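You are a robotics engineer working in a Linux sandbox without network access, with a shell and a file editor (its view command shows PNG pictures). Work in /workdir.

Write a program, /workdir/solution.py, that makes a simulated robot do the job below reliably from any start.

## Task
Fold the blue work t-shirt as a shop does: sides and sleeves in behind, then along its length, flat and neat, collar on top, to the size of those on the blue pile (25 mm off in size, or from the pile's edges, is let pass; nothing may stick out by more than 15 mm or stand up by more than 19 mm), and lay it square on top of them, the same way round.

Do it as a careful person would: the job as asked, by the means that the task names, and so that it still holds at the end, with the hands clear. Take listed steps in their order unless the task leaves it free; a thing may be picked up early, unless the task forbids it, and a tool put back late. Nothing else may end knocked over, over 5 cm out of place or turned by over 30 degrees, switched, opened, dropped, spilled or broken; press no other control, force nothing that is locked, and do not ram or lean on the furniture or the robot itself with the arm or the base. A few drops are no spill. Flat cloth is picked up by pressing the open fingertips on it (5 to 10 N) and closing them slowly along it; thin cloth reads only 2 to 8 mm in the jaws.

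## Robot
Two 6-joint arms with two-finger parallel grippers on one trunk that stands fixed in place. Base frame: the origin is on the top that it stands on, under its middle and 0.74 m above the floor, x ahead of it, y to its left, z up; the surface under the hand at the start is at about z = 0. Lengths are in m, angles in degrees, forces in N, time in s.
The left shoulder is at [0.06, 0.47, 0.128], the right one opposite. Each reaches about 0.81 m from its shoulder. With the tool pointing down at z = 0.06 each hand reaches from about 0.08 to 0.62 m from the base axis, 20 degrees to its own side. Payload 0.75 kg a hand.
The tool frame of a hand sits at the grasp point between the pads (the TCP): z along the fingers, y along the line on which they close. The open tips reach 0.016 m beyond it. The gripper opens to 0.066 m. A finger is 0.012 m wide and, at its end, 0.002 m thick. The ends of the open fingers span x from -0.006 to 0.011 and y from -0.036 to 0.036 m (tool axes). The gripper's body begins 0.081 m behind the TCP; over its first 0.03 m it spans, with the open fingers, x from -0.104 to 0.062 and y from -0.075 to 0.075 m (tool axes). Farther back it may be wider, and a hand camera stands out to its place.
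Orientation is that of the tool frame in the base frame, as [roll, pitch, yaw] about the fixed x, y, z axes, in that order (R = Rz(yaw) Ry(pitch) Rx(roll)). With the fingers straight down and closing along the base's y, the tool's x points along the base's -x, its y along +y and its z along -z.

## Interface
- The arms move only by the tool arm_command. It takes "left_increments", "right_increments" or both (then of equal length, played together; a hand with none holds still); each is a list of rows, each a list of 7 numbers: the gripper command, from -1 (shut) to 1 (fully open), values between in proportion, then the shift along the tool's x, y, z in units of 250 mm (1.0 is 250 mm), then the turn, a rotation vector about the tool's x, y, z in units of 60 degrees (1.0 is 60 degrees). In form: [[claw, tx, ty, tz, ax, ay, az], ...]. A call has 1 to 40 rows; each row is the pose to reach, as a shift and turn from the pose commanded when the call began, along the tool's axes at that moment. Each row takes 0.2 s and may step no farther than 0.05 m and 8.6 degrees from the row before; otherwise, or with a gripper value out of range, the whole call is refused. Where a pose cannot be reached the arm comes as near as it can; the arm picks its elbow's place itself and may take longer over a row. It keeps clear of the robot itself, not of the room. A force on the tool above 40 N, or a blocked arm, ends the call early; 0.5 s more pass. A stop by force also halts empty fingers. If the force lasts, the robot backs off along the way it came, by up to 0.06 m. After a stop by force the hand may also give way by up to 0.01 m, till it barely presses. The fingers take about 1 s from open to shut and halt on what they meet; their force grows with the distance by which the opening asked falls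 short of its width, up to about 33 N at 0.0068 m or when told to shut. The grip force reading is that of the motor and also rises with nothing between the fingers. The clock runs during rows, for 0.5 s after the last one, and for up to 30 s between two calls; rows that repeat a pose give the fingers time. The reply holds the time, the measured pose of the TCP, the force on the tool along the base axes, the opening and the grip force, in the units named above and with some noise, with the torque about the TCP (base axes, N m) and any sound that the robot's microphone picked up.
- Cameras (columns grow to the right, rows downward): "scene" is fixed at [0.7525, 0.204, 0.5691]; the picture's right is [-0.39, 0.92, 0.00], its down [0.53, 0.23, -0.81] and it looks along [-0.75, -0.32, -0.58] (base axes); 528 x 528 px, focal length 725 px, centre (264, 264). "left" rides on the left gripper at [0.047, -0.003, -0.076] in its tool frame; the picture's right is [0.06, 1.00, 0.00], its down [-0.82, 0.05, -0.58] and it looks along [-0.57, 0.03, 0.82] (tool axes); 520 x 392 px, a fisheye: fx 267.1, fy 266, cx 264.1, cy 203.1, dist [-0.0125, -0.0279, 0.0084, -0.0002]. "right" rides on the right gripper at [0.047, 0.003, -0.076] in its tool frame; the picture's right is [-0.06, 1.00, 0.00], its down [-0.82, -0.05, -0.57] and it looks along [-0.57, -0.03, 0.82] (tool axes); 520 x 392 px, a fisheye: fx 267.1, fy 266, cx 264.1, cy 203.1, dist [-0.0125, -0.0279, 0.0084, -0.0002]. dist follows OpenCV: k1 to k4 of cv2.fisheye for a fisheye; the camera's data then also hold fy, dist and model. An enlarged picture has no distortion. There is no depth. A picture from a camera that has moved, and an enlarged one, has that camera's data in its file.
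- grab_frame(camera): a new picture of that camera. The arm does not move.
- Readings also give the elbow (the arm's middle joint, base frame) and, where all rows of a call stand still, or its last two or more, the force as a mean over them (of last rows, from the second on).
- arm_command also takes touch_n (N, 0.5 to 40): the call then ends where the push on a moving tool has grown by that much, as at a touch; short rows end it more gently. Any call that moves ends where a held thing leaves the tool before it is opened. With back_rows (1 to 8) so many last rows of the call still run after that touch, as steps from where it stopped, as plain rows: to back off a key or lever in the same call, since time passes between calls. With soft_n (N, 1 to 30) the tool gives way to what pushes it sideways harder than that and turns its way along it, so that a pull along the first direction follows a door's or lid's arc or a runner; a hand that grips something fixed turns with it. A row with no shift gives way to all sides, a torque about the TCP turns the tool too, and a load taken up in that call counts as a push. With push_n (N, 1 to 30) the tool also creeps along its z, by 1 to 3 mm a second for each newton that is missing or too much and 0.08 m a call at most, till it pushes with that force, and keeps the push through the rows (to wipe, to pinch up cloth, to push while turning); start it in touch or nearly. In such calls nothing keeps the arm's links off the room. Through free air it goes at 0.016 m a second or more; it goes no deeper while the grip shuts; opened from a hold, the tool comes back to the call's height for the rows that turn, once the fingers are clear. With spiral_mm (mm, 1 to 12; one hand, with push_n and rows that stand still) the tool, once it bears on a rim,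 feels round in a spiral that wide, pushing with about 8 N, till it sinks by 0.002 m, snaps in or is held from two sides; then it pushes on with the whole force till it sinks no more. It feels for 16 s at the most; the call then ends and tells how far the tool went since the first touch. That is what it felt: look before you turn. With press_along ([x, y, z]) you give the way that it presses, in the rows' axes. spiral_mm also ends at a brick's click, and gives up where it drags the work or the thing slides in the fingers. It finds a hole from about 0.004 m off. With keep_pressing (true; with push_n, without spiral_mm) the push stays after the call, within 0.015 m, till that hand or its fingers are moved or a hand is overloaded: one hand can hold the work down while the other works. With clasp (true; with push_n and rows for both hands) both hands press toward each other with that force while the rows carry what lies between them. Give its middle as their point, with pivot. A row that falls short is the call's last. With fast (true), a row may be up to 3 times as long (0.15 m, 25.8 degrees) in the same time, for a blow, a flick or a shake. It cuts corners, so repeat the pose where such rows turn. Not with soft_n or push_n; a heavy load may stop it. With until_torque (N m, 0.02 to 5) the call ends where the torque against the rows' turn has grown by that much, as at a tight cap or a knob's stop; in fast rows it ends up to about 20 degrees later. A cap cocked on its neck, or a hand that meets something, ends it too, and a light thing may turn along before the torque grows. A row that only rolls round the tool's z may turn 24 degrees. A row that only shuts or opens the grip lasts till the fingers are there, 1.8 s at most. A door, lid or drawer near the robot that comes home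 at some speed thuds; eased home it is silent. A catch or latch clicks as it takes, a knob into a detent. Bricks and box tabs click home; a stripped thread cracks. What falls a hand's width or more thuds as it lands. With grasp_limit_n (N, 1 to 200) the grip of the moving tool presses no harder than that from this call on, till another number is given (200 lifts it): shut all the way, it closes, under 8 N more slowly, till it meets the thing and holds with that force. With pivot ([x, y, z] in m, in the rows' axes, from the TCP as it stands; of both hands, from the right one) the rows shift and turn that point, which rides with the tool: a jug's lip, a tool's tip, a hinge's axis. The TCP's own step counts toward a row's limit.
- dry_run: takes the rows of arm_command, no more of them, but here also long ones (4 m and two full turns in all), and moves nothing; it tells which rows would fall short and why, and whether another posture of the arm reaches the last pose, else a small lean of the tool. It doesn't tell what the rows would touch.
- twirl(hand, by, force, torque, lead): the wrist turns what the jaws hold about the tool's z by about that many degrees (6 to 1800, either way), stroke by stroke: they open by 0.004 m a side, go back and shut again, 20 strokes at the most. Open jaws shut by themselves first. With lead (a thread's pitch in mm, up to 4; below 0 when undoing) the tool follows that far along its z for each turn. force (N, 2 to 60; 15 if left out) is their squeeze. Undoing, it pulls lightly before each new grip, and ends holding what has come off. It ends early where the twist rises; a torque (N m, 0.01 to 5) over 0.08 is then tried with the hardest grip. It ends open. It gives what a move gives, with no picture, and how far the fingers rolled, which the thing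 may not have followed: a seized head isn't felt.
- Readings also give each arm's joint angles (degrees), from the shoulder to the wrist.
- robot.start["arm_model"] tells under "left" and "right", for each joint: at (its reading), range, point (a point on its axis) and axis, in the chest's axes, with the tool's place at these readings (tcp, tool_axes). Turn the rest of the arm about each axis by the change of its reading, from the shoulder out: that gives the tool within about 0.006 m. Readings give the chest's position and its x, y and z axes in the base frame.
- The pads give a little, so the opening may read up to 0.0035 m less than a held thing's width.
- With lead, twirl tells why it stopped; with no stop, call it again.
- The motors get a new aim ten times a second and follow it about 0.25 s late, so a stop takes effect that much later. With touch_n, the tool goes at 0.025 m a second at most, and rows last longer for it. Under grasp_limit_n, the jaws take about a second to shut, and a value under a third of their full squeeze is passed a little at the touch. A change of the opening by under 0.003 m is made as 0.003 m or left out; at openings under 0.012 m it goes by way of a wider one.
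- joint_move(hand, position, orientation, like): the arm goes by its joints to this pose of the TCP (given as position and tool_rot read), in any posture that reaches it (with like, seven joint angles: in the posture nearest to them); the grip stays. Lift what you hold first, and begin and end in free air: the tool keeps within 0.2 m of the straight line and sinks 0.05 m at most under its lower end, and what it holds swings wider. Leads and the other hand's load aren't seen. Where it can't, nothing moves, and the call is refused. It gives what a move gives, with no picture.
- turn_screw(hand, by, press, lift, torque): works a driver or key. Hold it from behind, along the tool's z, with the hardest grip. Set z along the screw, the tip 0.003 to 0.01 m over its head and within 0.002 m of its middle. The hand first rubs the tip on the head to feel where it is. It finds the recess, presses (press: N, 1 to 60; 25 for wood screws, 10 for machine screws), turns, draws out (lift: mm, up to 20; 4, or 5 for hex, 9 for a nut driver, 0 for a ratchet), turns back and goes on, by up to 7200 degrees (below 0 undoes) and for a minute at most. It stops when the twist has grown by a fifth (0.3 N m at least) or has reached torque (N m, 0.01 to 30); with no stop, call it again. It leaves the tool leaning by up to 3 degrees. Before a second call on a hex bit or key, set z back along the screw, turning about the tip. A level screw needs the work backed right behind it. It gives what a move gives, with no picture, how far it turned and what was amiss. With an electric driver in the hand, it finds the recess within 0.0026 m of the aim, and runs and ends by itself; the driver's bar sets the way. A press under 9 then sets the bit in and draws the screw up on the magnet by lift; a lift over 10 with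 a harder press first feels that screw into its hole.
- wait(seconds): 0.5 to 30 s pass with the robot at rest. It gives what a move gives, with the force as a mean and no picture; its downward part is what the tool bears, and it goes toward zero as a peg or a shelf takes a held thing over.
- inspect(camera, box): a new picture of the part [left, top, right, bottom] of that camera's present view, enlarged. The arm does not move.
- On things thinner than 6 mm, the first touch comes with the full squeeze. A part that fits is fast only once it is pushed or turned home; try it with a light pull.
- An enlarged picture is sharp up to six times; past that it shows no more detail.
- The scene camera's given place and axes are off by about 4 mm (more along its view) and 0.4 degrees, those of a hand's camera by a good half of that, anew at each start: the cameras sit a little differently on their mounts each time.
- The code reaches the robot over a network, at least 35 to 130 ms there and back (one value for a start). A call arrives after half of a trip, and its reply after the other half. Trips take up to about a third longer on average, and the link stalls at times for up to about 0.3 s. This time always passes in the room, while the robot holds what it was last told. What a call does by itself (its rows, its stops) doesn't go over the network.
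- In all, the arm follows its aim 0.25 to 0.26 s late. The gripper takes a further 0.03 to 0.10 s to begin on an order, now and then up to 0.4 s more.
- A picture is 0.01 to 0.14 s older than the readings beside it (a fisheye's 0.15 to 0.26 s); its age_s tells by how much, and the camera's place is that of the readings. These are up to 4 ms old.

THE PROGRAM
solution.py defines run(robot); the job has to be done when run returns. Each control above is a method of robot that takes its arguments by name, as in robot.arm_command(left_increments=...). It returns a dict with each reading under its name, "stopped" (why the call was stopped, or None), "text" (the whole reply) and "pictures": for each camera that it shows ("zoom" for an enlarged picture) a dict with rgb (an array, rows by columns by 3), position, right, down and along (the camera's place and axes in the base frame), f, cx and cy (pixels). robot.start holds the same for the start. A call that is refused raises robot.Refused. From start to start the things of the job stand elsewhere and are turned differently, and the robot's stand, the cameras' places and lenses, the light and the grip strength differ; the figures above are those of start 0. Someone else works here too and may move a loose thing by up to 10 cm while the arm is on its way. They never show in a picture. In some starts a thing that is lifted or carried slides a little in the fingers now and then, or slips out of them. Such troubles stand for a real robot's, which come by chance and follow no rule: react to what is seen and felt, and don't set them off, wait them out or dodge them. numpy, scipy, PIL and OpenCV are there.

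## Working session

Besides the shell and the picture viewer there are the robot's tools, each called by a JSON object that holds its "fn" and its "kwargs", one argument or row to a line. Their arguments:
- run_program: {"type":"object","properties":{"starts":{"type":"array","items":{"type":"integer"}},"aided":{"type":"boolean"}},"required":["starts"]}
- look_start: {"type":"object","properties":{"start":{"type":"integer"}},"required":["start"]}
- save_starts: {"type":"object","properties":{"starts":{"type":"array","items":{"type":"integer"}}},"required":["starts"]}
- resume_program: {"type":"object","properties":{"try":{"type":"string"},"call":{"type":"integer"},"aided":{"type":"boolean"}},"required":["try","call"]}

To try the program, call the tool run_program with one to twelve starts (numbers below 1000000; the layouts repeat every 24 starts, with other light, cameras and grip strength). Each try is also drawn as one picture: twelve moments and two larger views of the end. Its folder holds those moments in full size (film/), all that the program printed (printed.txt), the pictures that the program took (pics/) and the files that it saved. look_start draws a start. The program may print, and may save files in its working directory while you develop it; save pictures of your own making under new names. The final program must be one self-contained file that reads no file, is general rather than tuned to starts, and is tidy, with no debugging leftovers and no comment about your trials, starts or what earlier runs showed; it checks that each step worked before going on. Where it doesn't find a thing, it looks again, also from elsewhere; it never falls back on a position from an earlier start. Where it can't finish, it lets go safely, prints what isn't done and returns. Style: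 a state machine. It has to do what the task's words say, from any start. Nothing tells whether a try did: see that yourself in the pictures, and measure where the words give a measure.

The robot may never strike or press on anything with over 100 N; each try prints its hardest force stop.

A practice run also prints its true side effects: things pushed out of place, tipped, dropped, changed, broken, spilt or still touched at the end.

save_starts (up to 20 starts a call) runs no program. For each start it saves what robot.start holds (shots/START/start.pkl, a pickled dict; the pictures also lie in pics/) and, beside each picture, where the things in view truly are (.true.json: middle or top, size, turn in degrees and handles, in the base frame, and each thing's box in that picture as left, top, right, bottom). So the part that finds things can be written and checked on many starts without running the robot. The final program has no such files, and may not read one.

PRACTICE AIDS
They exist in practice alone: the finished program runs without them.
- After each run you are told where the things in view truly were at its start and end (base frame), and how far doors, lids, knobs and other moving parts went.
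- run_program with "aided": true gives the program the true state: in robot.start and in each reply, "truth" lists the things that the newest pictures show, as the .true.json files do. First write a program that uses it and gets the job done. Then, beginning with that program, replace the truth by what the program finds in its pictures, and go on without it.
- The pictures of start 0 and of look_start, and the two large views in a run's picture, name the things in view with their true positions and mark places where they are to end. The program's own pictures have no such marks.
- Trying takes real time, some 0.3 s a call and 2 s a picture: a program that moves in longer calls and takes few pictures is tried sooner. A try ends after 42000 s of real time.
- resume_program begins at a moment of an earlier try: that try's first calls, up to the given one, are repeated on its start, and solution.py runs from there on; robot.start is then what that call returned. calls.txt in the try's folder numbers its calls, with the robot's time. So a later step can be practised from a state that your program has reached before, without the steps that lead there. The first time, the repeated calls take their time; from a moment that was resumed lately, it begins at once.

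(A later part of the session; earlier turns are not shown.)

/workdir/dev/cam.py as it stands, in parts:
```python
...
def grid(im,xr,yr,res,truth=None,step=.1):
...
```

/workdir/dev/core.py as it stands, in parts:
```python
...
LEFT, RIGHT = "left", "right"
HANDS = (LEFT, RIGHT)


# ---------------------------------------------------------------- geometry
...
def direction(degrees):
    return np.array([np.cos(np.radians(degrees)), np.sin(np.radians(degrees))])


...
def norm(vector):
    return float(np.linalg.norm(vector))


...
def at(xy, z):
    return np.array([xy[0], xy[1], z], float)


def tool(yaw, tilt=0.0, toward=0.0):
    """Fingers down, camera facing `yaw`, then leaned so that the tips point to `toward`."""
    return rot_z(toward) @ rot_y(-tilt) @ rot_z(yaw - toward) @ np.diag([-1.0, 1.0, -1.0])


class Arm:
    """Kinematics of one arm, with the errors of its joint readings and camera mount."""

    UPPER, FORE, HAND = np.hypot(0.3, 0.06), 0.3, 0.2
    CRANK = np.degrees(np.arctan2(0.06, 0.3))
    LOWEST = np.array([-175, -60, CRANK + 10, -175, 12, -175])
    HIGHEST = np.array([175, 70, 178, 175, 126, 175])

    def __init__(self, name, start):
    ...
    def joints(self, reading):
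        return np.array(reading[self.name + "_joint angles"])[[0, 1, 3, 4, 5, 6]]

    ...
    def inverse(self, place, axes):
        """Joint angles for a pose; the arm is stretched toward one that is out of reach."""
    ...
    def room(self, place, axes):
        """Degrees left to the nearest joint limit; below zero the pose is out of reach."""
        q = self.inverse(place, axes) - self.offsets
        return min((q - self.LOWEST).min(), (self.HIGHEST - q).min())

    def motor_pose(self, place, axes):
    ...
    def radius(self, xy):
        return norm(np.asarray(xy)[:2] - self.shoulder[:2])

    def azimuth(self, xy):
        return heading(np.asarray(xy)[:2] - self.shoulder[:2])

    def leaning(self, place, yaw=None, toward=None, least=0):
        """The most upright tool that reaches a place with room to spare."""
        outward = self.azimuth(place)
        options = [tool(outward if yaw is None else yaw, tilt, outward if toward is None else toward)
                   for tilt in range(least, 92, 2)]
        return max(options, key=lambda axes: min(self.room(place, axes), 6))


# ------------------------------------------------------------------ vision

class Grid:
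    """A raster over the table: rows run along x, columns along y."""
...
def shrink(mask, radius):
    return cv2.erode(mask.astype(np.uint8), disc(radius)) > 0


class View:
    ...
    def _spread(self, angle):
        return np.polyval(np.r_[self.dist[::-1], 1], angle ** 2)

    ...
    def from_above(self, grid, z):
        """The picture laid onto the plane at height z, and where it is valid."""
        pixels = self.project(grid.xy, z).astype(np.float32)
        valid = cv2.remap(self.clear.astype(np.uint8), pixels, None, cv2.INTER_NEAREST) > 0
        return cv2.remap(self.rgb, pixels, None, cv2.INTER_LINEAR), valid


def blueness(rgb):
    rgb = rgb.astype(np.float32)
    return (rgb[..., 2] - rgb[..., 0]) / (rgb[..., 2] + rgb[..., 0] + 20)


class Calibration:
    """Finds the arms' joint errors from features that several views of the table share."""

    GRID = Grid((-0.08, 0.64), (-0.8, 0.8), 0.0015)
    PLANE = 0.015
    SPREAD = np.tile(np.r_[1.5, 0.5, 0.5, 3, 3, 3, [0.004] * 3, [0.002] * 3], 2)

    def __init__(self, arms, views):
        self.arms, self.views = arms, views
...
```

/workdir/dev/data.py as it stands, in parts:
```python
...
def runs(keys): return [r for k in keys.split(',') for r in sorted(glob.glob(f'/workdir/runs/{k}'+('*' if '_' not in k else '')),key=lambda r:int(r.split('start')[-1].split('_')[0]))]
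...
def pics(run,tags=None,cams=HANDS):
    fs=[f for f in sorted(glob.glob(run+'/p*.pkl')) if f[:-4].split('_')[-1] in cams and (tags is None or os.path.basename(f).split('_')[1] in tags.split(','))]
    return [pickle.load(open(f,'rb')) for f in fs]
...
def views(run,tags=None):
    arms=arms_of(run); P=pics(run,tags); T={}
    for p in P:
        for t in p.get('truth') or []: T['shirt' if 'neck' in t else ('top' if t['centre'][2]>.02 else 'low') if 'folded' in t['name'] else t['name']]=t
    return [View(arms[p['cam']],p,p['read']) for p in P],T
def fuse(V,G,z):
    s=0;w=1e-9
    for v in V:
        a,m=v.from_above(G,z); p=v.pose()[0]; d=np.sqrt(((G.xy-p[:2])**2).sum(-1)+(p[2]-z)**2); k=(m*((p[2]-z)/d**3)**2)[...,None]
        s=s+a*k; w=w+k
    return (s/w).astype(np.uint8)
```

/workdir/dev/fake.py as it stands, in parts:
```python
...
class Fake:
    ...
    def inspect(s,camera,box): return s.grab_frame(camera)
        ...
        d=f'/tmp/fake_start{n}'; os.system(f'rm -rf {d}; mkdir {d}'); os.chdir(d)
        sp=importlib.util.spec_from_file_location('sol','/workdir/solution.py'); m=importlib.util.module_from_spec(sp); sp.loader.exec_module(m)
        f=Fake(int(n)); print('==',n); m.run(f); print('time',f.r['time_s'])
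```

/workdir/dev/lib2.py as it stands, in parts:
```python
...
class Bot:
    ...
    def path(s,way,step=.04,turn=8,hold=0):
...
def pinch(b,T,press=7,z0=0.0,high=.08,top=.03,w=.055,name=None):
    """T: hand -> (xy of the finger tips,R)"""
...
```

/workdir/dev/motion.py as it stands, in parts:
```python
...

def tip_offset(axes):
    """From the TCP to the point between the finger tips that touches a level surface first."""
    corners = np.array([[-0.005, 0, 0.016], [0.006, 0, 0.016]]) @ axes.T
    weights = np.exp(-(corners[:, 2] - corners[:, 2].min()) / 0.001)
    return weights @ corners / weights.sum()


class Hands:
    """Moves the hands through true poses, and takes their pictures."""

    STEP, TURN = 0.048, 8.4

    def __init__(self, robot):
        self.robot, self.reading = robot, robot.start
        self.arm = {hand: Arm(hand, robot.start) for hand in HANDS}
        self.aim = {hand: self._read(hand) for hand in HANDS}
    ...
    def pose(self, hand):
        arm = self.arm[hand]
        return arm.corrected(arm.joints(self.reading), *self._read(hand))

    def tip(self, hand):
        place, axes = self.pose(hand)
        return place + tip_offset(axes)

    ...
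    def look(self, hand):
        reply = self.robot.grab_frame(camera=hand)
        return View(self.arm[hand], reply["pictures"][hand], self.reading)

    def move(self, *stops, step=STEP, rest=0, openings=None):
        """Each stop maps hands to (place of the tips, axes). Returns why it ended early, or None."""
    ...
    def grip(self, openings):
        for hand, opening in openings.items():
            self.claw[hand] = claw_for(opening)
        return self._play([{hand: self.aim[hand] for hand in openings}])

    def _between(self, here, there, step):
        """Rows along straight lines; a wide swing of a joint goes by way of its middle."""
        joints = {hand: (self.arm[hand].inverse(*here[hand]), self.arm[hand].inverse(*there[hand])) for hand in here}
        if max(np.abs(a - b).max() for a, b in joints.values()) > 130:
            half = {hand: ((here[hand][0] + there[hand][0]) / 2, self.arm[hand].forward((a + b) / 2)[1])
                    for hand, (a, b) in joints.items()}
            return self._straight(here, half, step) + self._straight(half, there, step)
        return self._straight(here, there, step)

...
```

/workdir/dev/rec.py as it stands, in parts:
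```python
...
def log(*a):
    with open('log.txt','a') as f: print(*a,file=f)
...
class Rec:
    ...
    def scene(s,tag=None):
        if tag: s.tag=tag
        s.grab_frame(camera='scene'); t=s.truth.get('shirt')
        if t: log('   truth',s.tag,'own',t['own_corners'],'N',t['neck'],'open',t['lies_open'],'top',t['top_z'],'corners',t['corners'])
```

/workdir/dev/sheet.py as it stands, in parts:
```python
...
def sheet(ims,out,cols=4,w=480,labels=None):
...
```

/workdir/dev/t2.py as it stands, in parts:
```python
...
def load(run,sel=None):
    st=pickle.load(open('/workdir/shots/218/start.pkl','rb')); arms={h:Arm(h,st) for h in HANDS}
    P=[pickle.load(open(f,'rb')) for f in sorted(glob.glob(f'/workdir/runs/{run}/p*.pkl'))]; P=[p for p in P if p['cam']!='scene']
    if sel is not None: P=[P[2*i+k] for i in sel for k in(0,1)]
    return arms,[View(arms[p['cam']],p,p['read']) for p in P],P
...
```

View /workdir/viz/s.png

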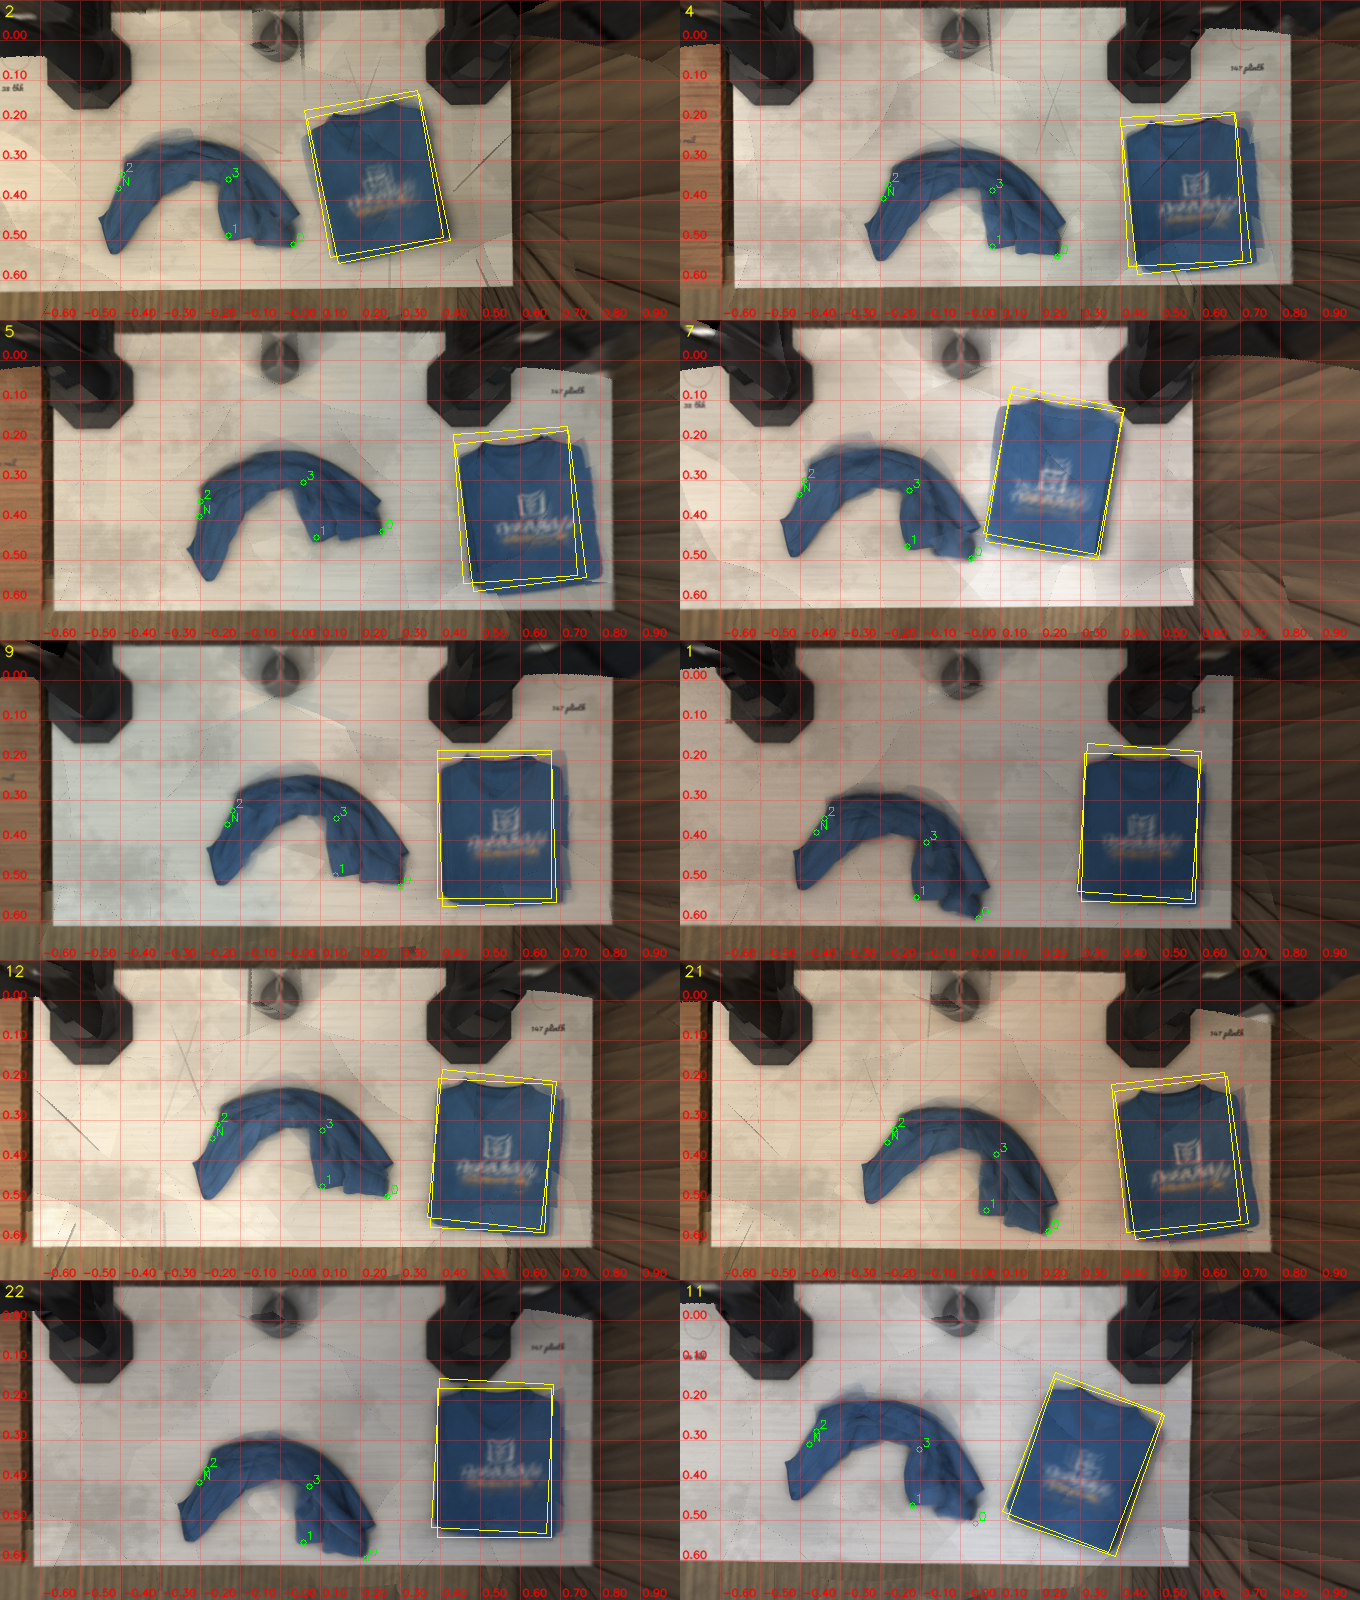

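```bash
cd /workdir
python3 - <<'E'
import sys; sys.path.insert(0,'/workdir/dev')
from data import *
ims=[]
for r,edge in (('017_start2',.58),('017_start5',.83),('018_start21',.78),('017_start1',.68)):
    V,T=views(runs(r)[0]); L=[v for v in V if v.arm.name==LEFT]; sel=[L[i] for i in (0,1,9,2)]
    best=[]
    for yw in np.arange(edge-.04,edge+.2,.005):
        X,Z=np.meshgrid(np.arange(.2,.7,.003),np.arange(.03,.3,.003)); A=[]
        for v in sel:
            place,axes=v.pose(); seen=(np.stack([X,X*0+yw,Z],-1)-place)@axes
            ac=np.hypot(seen[...,0],seen[...,1]); an=np.minimum(np.arctan2(ac,seen[...,2]),1.3); px=(v.centre+v.focal*seen[...,:2]*(an*v._spread(an)/ac)[...,None]).astype(np.float32)
            g=cv2.remap(v.rgb.mean(-1).astype(np.float32),px,None,1); m=cv2.remap(v.clear.astype(np.uint8),px,None,0)>0
            g=cv2.GaussianBlur(g,(0,0),1)-cv2.GaussianBlur(g,(0,0),6); A.append((g,shrink(m,10)))
        c=[]
        for i in range(4):
            for j in range(i):
                m=A[i][1]&A[j][1]
                if m.sum()>500: c.append(np.corrcoef(A[i][0][m],A[j][0][m])[0,1])
        best.append((round(np.mean(c),2) if c else 0,round(yw,3)))
    print(r,edge,sorted(best)[::-1][:4]); ims+=[v.rgb for v in sel[:3]]
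sheet(ims[:6],'viz/s.png',3,420)
E
```

```text
017_start2 0.58 [(np.float64(0.91), np.float64(0.625)), (np.float64(0.81), np.float64(0.62)), (np.float64(0.8), np.float64(0.63)), (np.float64(0.63), np.float64(0.615))]
017_start5 0.83 [(np.float64(0.97), np.float64(0.87)), (np.float64(0.97), np.float64(0.865)), (np.float64(0.96), np.float64(0.86)), (np.float64(0.94), np.float64(0.875))]
018_start21 0.78 [(np.float64(0.94), np.float64(0.815)), (np.float64(0.94), np.float64(0.81)), (np.float64(0.93), np.float64(0.82)), (np.float64(0.91), np.float64(0.805))]
017_start1 0.68 [(np.float64(0.94), np.float64(0.72)), (np.float64(0.86), np.float64(0.715)), (np.float64(0.8), np.float64(0.725)), (np.float64(0.62), np.float64(0.71))]
```

View /workdir/viz/s.png

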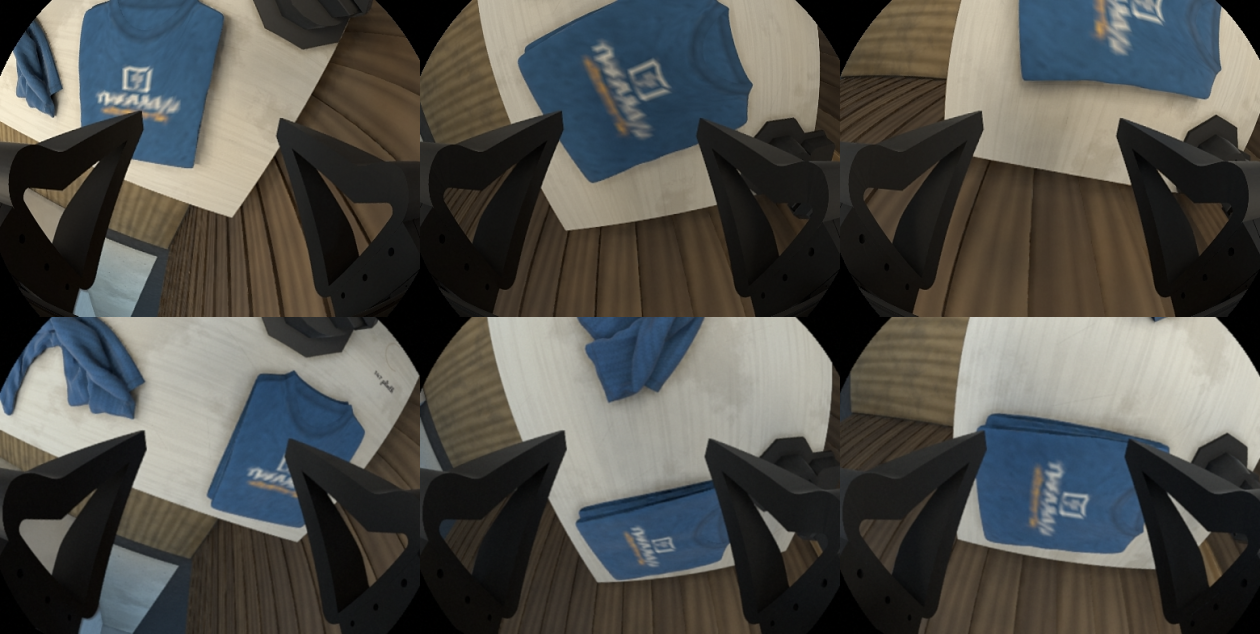

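```bash
cd /workdir && python3 - <<'E'
s=open('dev/core.py').read()
s=s.replace('''class Calibration:''','''def cloth_share(views, grid, z):
    """For each cell at height z, the share of the views, weighted by sharpness, that see cloth there."""
    cloth, seen = np.zeros(grid.xy.shape[:2]), np.zeros(grid.xy.shape[:2])
    for view in views:
        rgb, valid = view.from_above(grid, z)
        place = view.pose()[0]
        height = place[2] - z
        weight = valid * height / (((grid.xy - place[:2]) ** 2).sum(-1) + height ** 2) ** 1.5
        blue = blueness(rgb) > BLUE
        lit = rgb.max(-1) > 0.4 * np.percentile(view.rgb.max(-1)[view.clear], 85)
        cloth += weight * blue
        seen += weight * (blue | lit)
    return cloth / (seen + 1e-9)


class Calibration:''').replace('''HANDS = (LEFT, RIGHT)
''','''HANDS = (LEFT, RIGHT)
BLUE = 0.14
''')
open('dev/core.py','w').write(s)
s=open('dev/motion.py').read()
s=s.replace('''    def _between(self''','''    def pinch(self, grips, floor=0.0, opening=0.045, force=8):
        """Presses the open tips on the cloth and shuts them. Each grip is (xy, axes)."""
        hover = floor + 0.025
        self.move({hand: (at(xy, floor + 0.07), axes) for hand, (xy, axes) in grips.items()},
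                  {hand: (at(xy, hover), axes) for hand, (xy, axes) in grips.items()},
                  openings={hand: opening for hand in grips})
        pressed = {}
        for hand, (xy, axes) in grips.items():
            depth = force * max(self.arm[hand].radius(xy) ** 2 / 350, 0.0003) - 0.002
            pressed[hand] = at(xy, floor - depth) + at(xy, hover) - self.tip(hand), axes
        self.move(pressed, step=0.02)
        self.grip({hand: 0 for hand in grips})

    def _between(self''')
open('dev/motion.py','w').write(s)
E
cat > solution.py <<'E'
import sys; sys.path.insert(0,'/workdir/dev')
from motion import *
from rec import *
def run(robot):
    robot.start.setdefault('arm_model',pickle.load(open('/workdir/shots/218/start.pkl','rb'))['arm_model'])
    robot=Rec(robot); H=Hands(robot); robot.hands=H
    H.aim=[h for h in pickle.load(open('/workdir/runs/015_start171/hist.pkl','rb')) if h['n']<=42][-1]['cmd']
    for h,(o,m) in pickle.load(open('/workdir/runs/016_start171/cal.pk','rb')).items(): H.arm[h].offsets,H.arm[h].mount=o,m
    def P(h,p,yaw=None,toward=None): p=np.array(p,float); return p,H.arm[h].leaning(p,yaw,toward)
    V=[]; robot.tag='strip'
    for l,r in (((.3,.05,.3),(.33,-.5,.3)),((.35,.1,.25),(.33,-.28,.28))):
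        H.move({LEFT:P(LEFT,l,-90),RIGHT:P(RIGHT,r,0)},rest=1); V+=[H.look(h) for h in HANDS]
    G=Grid((.1,.62),(-.7,.1),.002); M=cloth_share(V,G,.004)>.5
    cv2.imwrite('mask.png',M*np.uint8(255))
    yf=-.612+.365; xs=G.xy[:,0,0][M[:,int((yf+.7)/.002)]]; log('edges',xs.min(),xs.max())
    A=np.array([xs.min()+.022,yf]); B=np.array([xs.max()-.015,yf])
    T={LEFT:(A,H.arm[LEFT].leaning(at(A,.05),-90,-90)),RIGHT:(B,H.arm[RIGHT].leaning(at(B,.05),180,0))}
    robot.tag='fold'
    H.move({h:(at(xy,.11),R) for h,(xy,R) in T.items()},rest=1); [H.look(h) for h in HANDS]
    H.pinch(T,floor=.004,opening=.04); [H.look(h) for h in HANDS]; robot.scene()
    D=norm(H.tip(LEFT)[:2]-H.tip(RIGHT)[:2])+.004; log('D',D,H.tip(LEFT),H.tip(RIGHT))
    def Y(c,th,z): return {LEFT:P(LEFT,at(np.array(c)+direction(th)*D/2,z),th-270),RIGHT:P(RIGHT,at(np.array(c)-direction(th)*D/2,z),th)}
    m=(A+B)/2; yc=-.08
    H.move(Y(m+[0,.02],180,.10)); robot.scene('lift1')
    H.move(Y(m+[-.01,.10],175,.25)); robot.scene('lift2')
    H.move(Y([.28,-.09],150,.39),Y([.22,yc],90,.39)); robot.scene('hang3')
    H.move(Y([.17,yc],90,.38),Y([.19,yc],90,.33),Y([.34,yc],90,.19),step=.03); robot.scene('half')
    H.move(Y([.51,yc],90,.02),step=.03); robot.scene('down3')
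    H.grip({h:.03 for h in HANDS})
    H.move(Y([.52,yc],90,.12),{LEFT:P(LEFT,(.3,.1,.25),-90),RIGHT:P(RIGHT,(.3,-.25,.25),90)},rest=1); robot.scene('end'); [H.look(h) for h in HANDS]
    H.move({LEFT:P(LEFT,(.3,.3,.25),-90),RIGHT:P(RIGHT,(.3,-.08,.25),0)},rest=1); H.look(RIGHT)
E
python3 - <<'E'
import re
s=open('/workdir/solution.py').read()
s=s.replace("xs=G.xy[:,0,0][M[:,int((yf+.7)/.002)]]","xs=np.array([.215,.47])").replace("    H.aim=[h","    _=[h")
open('/tmp/sol_fake.py','w').write(s)
E
sed -i "s#'/workdir/solution.py'#os.environ.get('SOL','/workdir/solution.py')#" dev/fake.py; SOL=/tmp/sol_fake.py python3 dev/fake.py 171; sed -n 38,46p runs/015_start171/calls.txt
```

```text
== 171
  call 1 margin left -99 [0.296 0.057 0.32 ]
  call 8 margin left -99 [ 0.222 -0.129  0.273]
  call 9 margin left -99 [ 0.181 -0.024  0.412]
  call 9 margin right -99 [ 0.374 -0.15   0.406]
  call 10 margin left -99 [0.197 0.043 0.406]
time 31.0
38 58.3 s arm_command
39 61.6 s arm_command
40 61.6 s grab_frame
41 61.7 s grab_frame
42 61.8 s grab_frame
43 64.6 s arm_command
44 65.8 s arm_command
45 65.8 s grab_frame
46 65.9 s grab_frame
```

```bash
cd /workdir && python3 - <<'E'
s=open('dev/core.py').read()
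a=s.index("    def leaning(self"); b=s.index("# ------------------------------------------------------------------ vision")
s=s[:a]+'''    def leaning(self, tip, yaw=None, toward=None, least=0, spare=20):
        """The most upright tool that brings the tips to a place with room to spare in the joints."""
        outward = self.azimuth(tip)
        most = int(np.interp(tip[2], (0.0, 0.15), (48, 90)))
        options = [tool(outward if yaw is None else yaw, tilt, outward if toward is None else toward)
                   for tilt in range(least, most + 1, 2)]
        return max(options, key=lambda axes: min(self.room(tip - tip_offset(axes), axes), spare))


'''+s[b:]
m=open('dev/motion.py').read()
a=m.index("def tip_offset"); b=m.index("class Hands")
s=s.replace("class Arm:",m[a:b]+"class Arm:"); m=m[:a]+m[b:]
s=s.replace('''        q = self.inverse(place, axes) - self.offsets
        return min((q - self.LOWEST).min(), (self.HIGHEST - q).min())''','''        q = self.inverse(place, axes) - self.offsets
        beyond = norm(place - axes[:, 2] * self.HAND - self.shoulder) - self.UPPER - self.FORE
        return min((q - self.LOWEST).min(), (self.HIGHEST - q).min()) - 1000 * max(beyond, 0)''')
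open('dev/core.py','w').write(s); open('dev/motion.py','w').write(m)
s=open('solution.py').read()
s=s.replace("leaning(at(A,.05),-90,-90)","leaning(at(A,.0),-90,-90)").replace("H.move({h:(at(xy,.11),R) for h,(xy,R) in T.items()},rest=1)","H.move({h:(at(xy,.08),R) for h,(xy,R) in T.items()},rest=1)")
open('solution.py','w').write(s)
s=s.replace("xs=G.xy[:,0,0][M[:,int((yf+.7)/.002)]]","xs=np.array([.215,.47])").replace("    H.aim=[h","    _=[h")
open('/tmp/sol_fake.py','w').write(s)
E
SOL=/tmp/sol_fake.py python3 dev/fake.py 171
```

```text
== 171
time 31.2
```

{"fn": "resume_program", "kwargs": {
  "try": "015_start171",
  "call": 42,
  "aided": true
}}

```text
start 171: the program ran to its end; ended at 100 s after 32 calls; force stops 0; side effects: none; picture: runs/019_start171/film.png
truly, at the start (base frame, m): blue work t-shirt middle [0.333, -0.264, 0.021], its own corners (two of the hem, then the upper outer ends) [[0.562, -0.092, 0.012], [0.488, -0.238, 0.002], [0.258, -0.437, 0.008], [0.354, -0.193, 0.035]], the middle of its top edge [0.288, -0.46, 0.002], 23% lying open; folded blue work t-shirt middle [0.358, 0.295, 0.029], turned 103.0 degrees; folded blue work t-shirt middle [0.346, 0.283, 0.009], turned 100.0 degrees
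truly, at the end (base frame, m): blue work t-shirt middle [0.358, -0.06, 0.015], its own corners (two of the hem, then the upper outer ends) [[0.269, -0.191, 0.01], [0.347, 0.049, 0.001], [0.221, 0.005, 0.001], [0.257, -0.129, 0.001]], the middle of its top edge [0.177, -0.044, 0.004], 35% lying open; folded blue work t-shirt middle [0.358, 0.295, 0.029], turned 103.0 degrees; folded blue work t-shirt middle [0.346, 0.283, 0.009], turned 100.0 degrees
```

```bash
cd /workdir && cut -c1-330 runs/019_start171/log.txt && python3 dev/sheet.py 019_start171 4 400 scene,end_right,fold_left
```

```text
[1 t=64.2 real=1] strip L[0.297 0.05  0.309] F[  7 -15   8] w0.0325 R[ 0.328 -0.501  0.316] F[-6  0 -5] w0.0330 
[4 t=66.1 real=4] strip L[0.347 0.103 0.272] F[ 1 -2  2] w0.0325 R[ 0.33  -0.283  0.296] F[-4 -4 -3] w0.0330 
edges 0.22600000000000012 0.4680000000000003
[7 t=71.6 real=8] fold L[ 0.246 -0.235  0.087] F[-6 16  0] w0.0325 R[ 0.451 -0.248  0.098] F[-7 -4  0] w0.0330 
[10 t=72.7 real=12] fold L[ 0.247 -0.236  0.042] F[ 0 -2  3] w0.0395 R[ 0.455 -0.247  0.052] F[0 0 2] w0.0400 
[11 t=73.8 real=23] fold L[ 0.247 -0.24   0.02 ] F[ 2 -4  8] w0.0395 R[ 0.454 -0.247  0.02 ] F[ 0 -1  5] w0.0400 
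[12 t=79.4 real=98] fold L[ 0.248 -0.24   0.02 ] F[-2  6  7] w0.0035 R[ 0.454 -0.244  0.019] F[1 1 8] w0.0035 
   truth fold own [[0.405, 0.049, 0.002], [0.262, 0.044, 0.002], [0.391, -0.487, 0.001], [0.287, -0.494, 0.005]] N [0.347, -0.609, 0.002] open 0.49 top 0.029 corners [[0.488, -0.584, 0.013], [0.483, 0.038, 0.006], [0.189, 0.029, 0.002], [0.234, -0.614, 0.009]]
D 0.20534562992955763 [ 0.253 -0.248  0.001] [ 0.455 -0.246  0.   ]
[16 t=80.8 real=119] fold L[ 0.245 -0.217  0.09 ] F[  6 -20  -1] w0.0035 R[ 0.453 -0.229  0.104] F[ 2  0 -5] w0.0030 
   truth lift1 own [[0.404, 0.04, 0.002], [0.262, 0.044, 0.002], [0.387, -0.456, 0.001], [0.282, -0.459, 0.005]] N [0.339, -0.576, 0.002] open 0.46 top 0.101 corners [[0.479, -0.555, 0.015], [0.483, 0.03, 0.006], [0.189, 0.03, 0.002], [0.222, -0.573, 0.001]]
[18 t=82.2 real=132] lift1 L[ 0.235 -0.132  0.242] F[ 1 -3 -4] w0.0035 R[ 0.441 -0.156  0.265] F[-10  -8  -6] w0.0030 
   truth lift2 own [[0.394, -0.044, 0.002], [0.27, 0.006, 0.002], [0.377, -0.228, 0.001], [0.282, -0.228, 0.015]] N [0.339, -0.36, 0.002] open 0.27 top 0.261 corners [[0.478, -0.336, 0.011], [0.473, -0.046, 0.004], [0.209, 0.039, 0.011], [0.226, -0.365, 0.001]]
[20 t=85.5 real=161] lift2 L[0.22  0.029 0.393] F[ 2 -4 -1] w0.0035 R[ 0.221 -0.18   0.403] F[4 6 4] w0.0030 
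   truth hang3 own [[0.231, -0.181, 0.083], [0.297, 0.062, 0.087], [0.239, -0.01, 0.04], [0.227, -0.116, 0.084]] N [0.198, -0.064, 0.008] open 0.11 top 0.4 corners [[0.308, 0.063, 0.094], [0.166, 0.072, 0.034], [0.137, -0.235, 0.069], [0.266, -0.205, 0.096]]
[22 t=88.5 real=185] hang3 L[0.337 0.029 0.208] F[-7 12 -5] w0.0035 R[ 0.338 -0.184  0.206] F[-5 -5 -2] w0.0030 
   truth half own [[0.226, -0.195, 0.009], [0.314, 0.046, 0.002], [0.179, -0.009, 0.003], [0.217, -0.132, 0.001]] N [0.172, -0.052, 0.002] open 0.24 top 0.206 corners [[0.359, -0.209, 0.053], [0.371, 0.122, 0.024], [0.099, 0.07, 0.014], [0.115, -0.224, 0.004]]
[24 t=90.9 real=212] half L[0.505 0.03  0.038] F[-11  10   0] w0.0035 R[ 0.507 -0.181  0.038] F[-9 -5  0] w0.0030 
   truth down3 own [[0.269, -0.191, 0.01], [0.347, 0.049, 0.001], [0.221, 0.005, 0.001], [0.257, -0.129, 0.002]] N [0.177, -0.044, 0.004] open 0.34 top 0.056 corners [[0.519, -0.196, 0.001], [0.509, 0.07, 0.026], [0.186, 0.11, 0.014], [0.197, -0.24, 0.006]]
[26 t=92.2 real=225] down3 L[0.508 0.03  0.038] F[-11  11   0] w0.0305 R[ 0.51  -0.181  0.038] F[-8 -4  0] w0.0300 
[27 t=96.2 real=237] down3 L[0.302 0.101 0.261] F[  8 -12   6] w0.0305 R[ 0.303 -0.251  0.263] F[7 6 4] w0.0300 
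   truth end own [[0.269, -0.191, 0.01], [0.347, 0.049, 0.001], [0.221, 0.005, 0.001], [0.257, -0.129, 0.001]] N [0.177, -0.044, 0.004] open 0.35 top 0.05 corners [[0.521, -0.196, 0.014], [0.518, 0.066, 0.018], [0.186, 0.111, 0.013], [0.197, -0.24, 0.005]]
[31 t=99.5 real=241] end L[0.299 0.304 0.268] F[ 6 -4  3] w0.0305 R[ 0.301 -0.082  0.265] F[-4 -7 -4] w0.0300 
/workdir/runs/019_start171 11
```

View /workdir/viz/s.png

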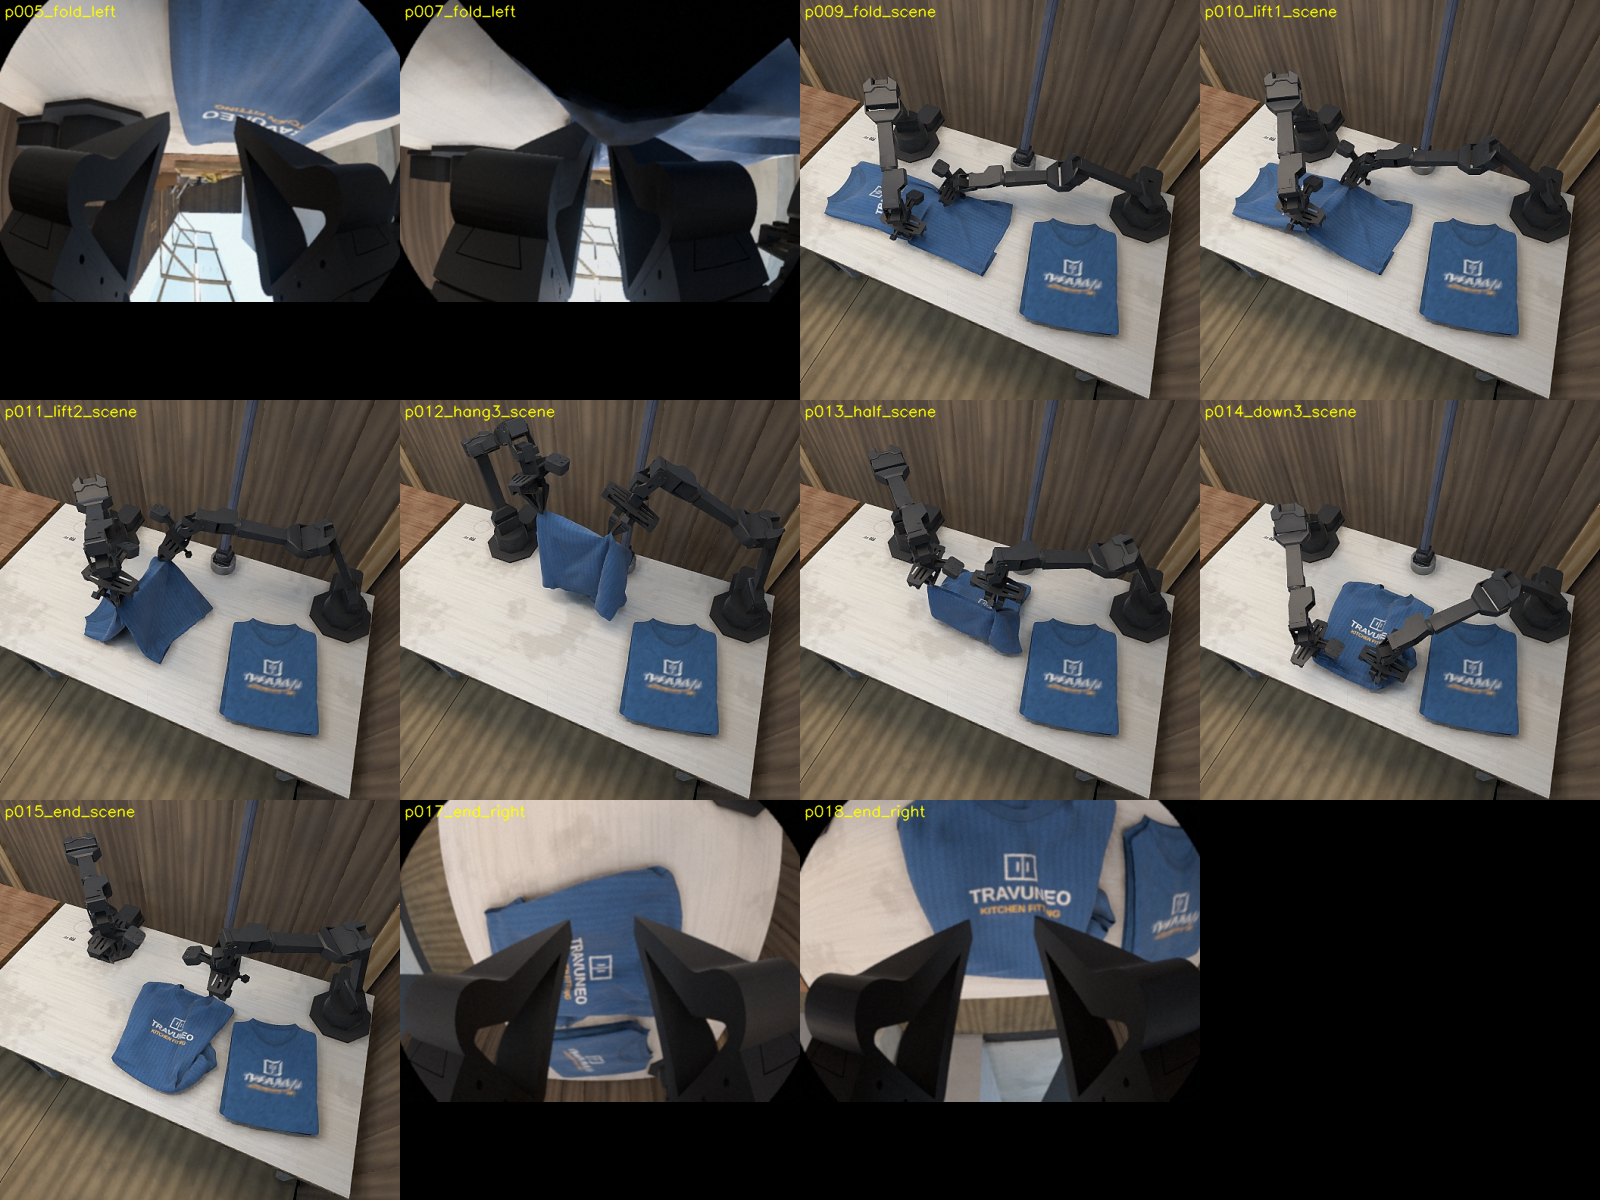

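```bash
cd /workdir && python3 - <<'E'
import sys; sys.path.insert(0,'/workdir/dev')
from data import *
r=runs('019_start171')[0]; ims=[]
V,T=views(r,'strip'); xr,yr=(.1,.6),(-.7,.15); G=Grid(xr,yr,.001); a=cam.grid(fuse(V,G,.004),xr,yr,.001,list(T.values()))
V,T=views(r,'end'); xr,yr=(.1,.6),(-.35,.25); G=Grid(xr,yr,.001); b=cam.grid(fuse(V,G,.015),xr,yr,.001,list(T.values()))
top=np.hstack([a,b])
S=[cv2.resize(p['rgb'][100:360,70:330],(362,362),interpolation=2) for p in pics(r,'lift2,hang3,half,end',('scene',))]
bot=np.hstack(S); cv2.imwrite('viz/s.png',np.vstack([top[:,:1448],bot])[...,::-1])
E
```

```text
(no output)
```

View /workdir/viz/s.png

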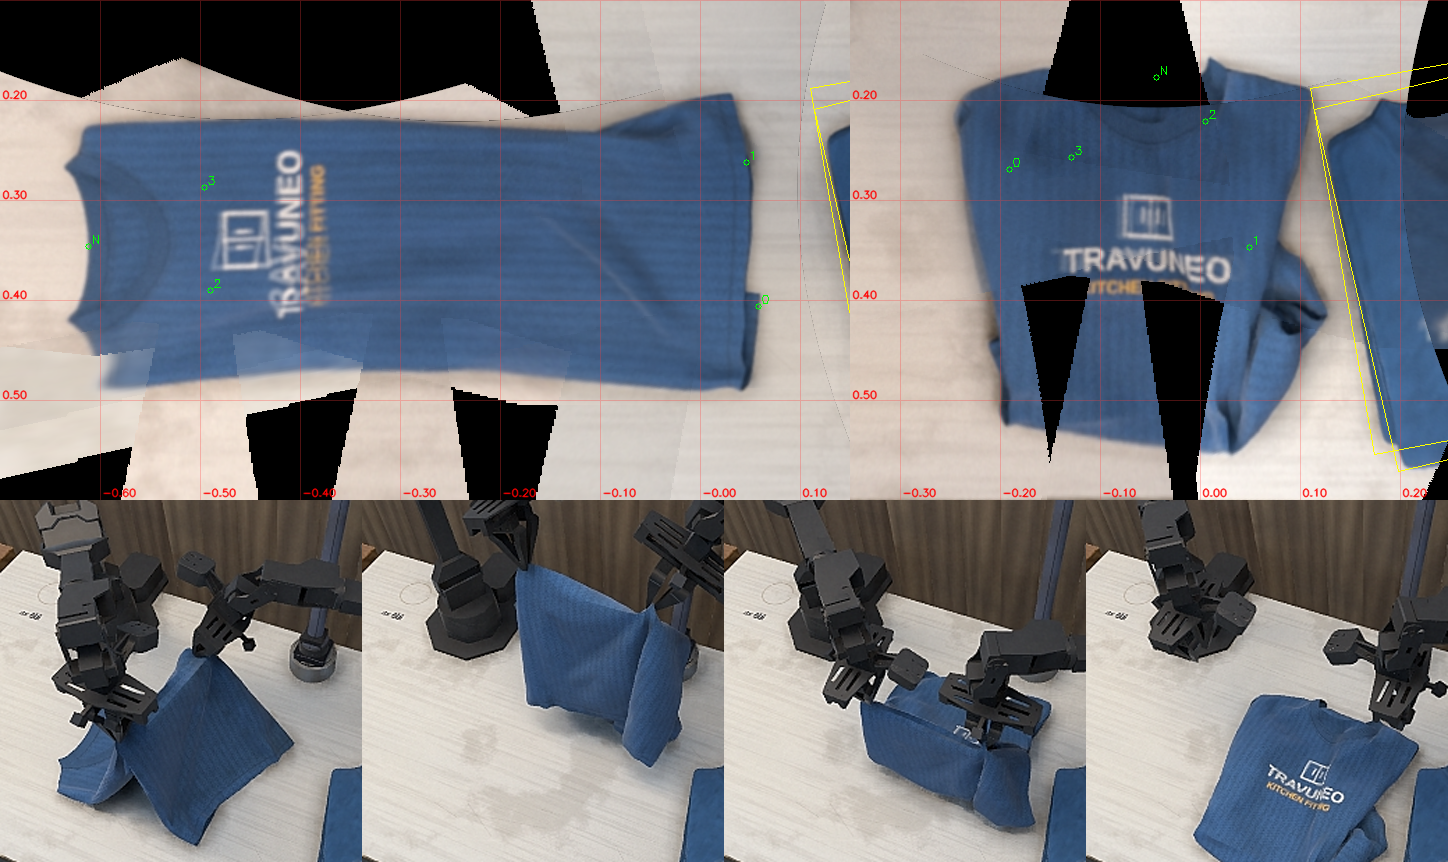

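```bash
cd /workdir
cat > dev/x171.py <<'E'
import sys; sys.path.insert(0,'/workdir/dev')
from motion import *
from rec import *
def setup(robot):
    robot.start.setdefault('arm_model',pickle.load(open('/workdir/shots/218/start.pkl','rb'))['arm_model'])
    robot=Rec(robot); H=Hands(robot); robot.hands=H
    if 'fake' not in os.getcwd(): H.aim=[h for h in pickle.load(open('/workdir/runs/015_start171/hist.pkl','rb')) if h['n']<=42][-1]['cmd']
    for h,(o,m) in pickle.load(open('/workdir/runs/016_start171/cal.pk','rb')).items(): H.arm[h].offsets,H.arm[h].mount=o,m
    def P(h,p,yaw=None,toward=None,**k): p=np.array(p,float); return p,H.arm[h].leaning(p,yaw,toward,**k)
    return robot,H,P
E
cat > solution.py <<'E'
import sys; sys.path.insert(0,'/workdir/dev')
from x171 import *
def run(robot):
    robot,H,P=setup(robot)
    A=np.array([.272,-.07]); B=np.array([.425,-.25])
    T={LEFT:(A,tool(0,20,0)),RIGHT:(B,tool(0))}
    robot.tag='fold'
    H.move({h:(at(xy,.1),R) for h,(xy,R) in T.items()})
    H.pinch(T,floor=.004,opening=.066,force=11); [H.look(h) for h in HANDS]; robot.scene()
    H.move({h:(at(xy,.06),R) for h,(xy,R) in T.items()}); robot.scene('lift1'); [H.look(h) for h in HANDS]
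    H.move({LEFT:(at([.27,-.08],.14),T[LEFT][1]),RIGHT:(at([.42,-.24],.2),T[RIGHT][1])}); robot.scene('lift2'); [H.look(h) for h in HANDS]
    robot.inspect(camera='scene',box=[60,180,300,420])
E
python3 dev/fake.py 171
```

```text
== 171
  call 6 margin left -99 [ 0.267 -0.074  0.165]
time 8.0
```

{"fn": "resume_program", "kwargs": {
  "try": "015_start171",
  "call": 42,
  "aided": true
}}

```text
start 171: the program ran to its end; ended at 72 s after 16 calls; force stops 0; side effects: crew shirt is still touched; picture: runs/020_start171/film.png
truly, at the start (base frame, m): blue work t-shirt middle [0.333, -0.264, 0.021], its own corners (two of the hem, then the upper outer ends) [[0.562, -0.092, 0.012], [0.488, -0.238, 0.002], [0.258, -0.437, 0.008], [0.354, -0.193, 0.035]], the middle of its top edge [0.288, -0.46, 0.002], 23% lying open; folded blue work t-shirt middle [0.358, 0.295, 0.029], turned 103.0 degrees; folded blue work t-shirt middle [0.346, 0.283, 0.009], turned 100.0 degrees
truly, at the end (base frame, m): blue work t-shirt middle [0.35, -0.265, 0.061], its own corners (two of the hem, then the upper outer ends) [[0.346, -0.068, 0.002], [0.249, -0.049, 0.027], [0.404, -0.399, 0.001], [0.303, -0.383, 0.005]], the middle of its top edge [0.372, -0.513, 0.002], 31% lying open; folded blue work t-shirt middle [0.346, 0.283, 0.009], turned 100.0 degrees; folded blue work t-shirt middle [0.358, 0.295, 0.029], turned 103.0 degrees
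```

```bash
cd /workdir && cut -c1-200 runs/020_start171/log.txt && python3 dev/sheet.py 020_start171 4 400
```

```text
[1 t=63.8 real=1] fold L[ 0.273 -0.063  0.118] F[-4 16 -3] w0.0325 R[ 0.423 -0.253  0.118] F[-6 -3 -1] w0.0330 
[2 t=64.8 real=3] fold L[ 0.274 -0.066  0.052] F[ 0 -2  4] w0.0655 R[ 0.427 -0.251  0.051] F[0 0 3] w0.0660 
[3 t=65.7 real=12] fold L[ 0.276 -0.07   0.027] F[-1  1 10] w0.0653 R[ 0.428 -0.249  0.02 ] F[1 1 7] w0.0660 
[4 t=68.3 real=53] fold L[ 0.275 -0.072  0.027] F[ 0 -4  9] w0.0045 R[ 0.427 -0.247  0.02 ] F[1 1 7] w0.0060 
   truth fold own [[0.407, 0.04, 0.002], [0.287, 0.024, 0.002], [0.39, -0.472, 0.001], [0.286, -0.476, 0.005]] N [0.343, -0.593, 0.002] open 0.46 top 0.038 corners [[0.485, -0.572, 0.013], [0.483, 0.0
[8 t=70.0 real=81] fold L[ 0.275 -0.062  0.062] F[ 0 -3 -5] w0.0043 R[ 0.423 -0.25   0.066] F[ 0  1 -5] w0.0053 
   truth lift1 own [[0.408, 0.032, 0.002], [0.285, 0.029, 0.002], [0.388, -0.466, 0.001], [0.283, -0.467, 0.005]] N [0.338, -0.586, 0.002] open 0.45 top 0.074 corners [[0.481, -0.567, 0.013], [0.483, 
[12 t=71.4 real=100] lift1 L[ 0.27  -0.073  0.158] F[-1  7  0] w0.0043 R[ 0.421 -0.24   0.206] F[ 1  1 -4] w0.0053 
   truth lift2 own [[0.346, -0.068, 0.002], [0.249, -0.053, 0.028], [0.404, -0.399, 0.001], [0.303, -0.383, 0.005]] N [0.372, -0.513, 0.002] open 0.31 top 0.214 corners [[0.511, -0.469, 0.008], [0.422
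/workdir/runs/020_start171 10
```

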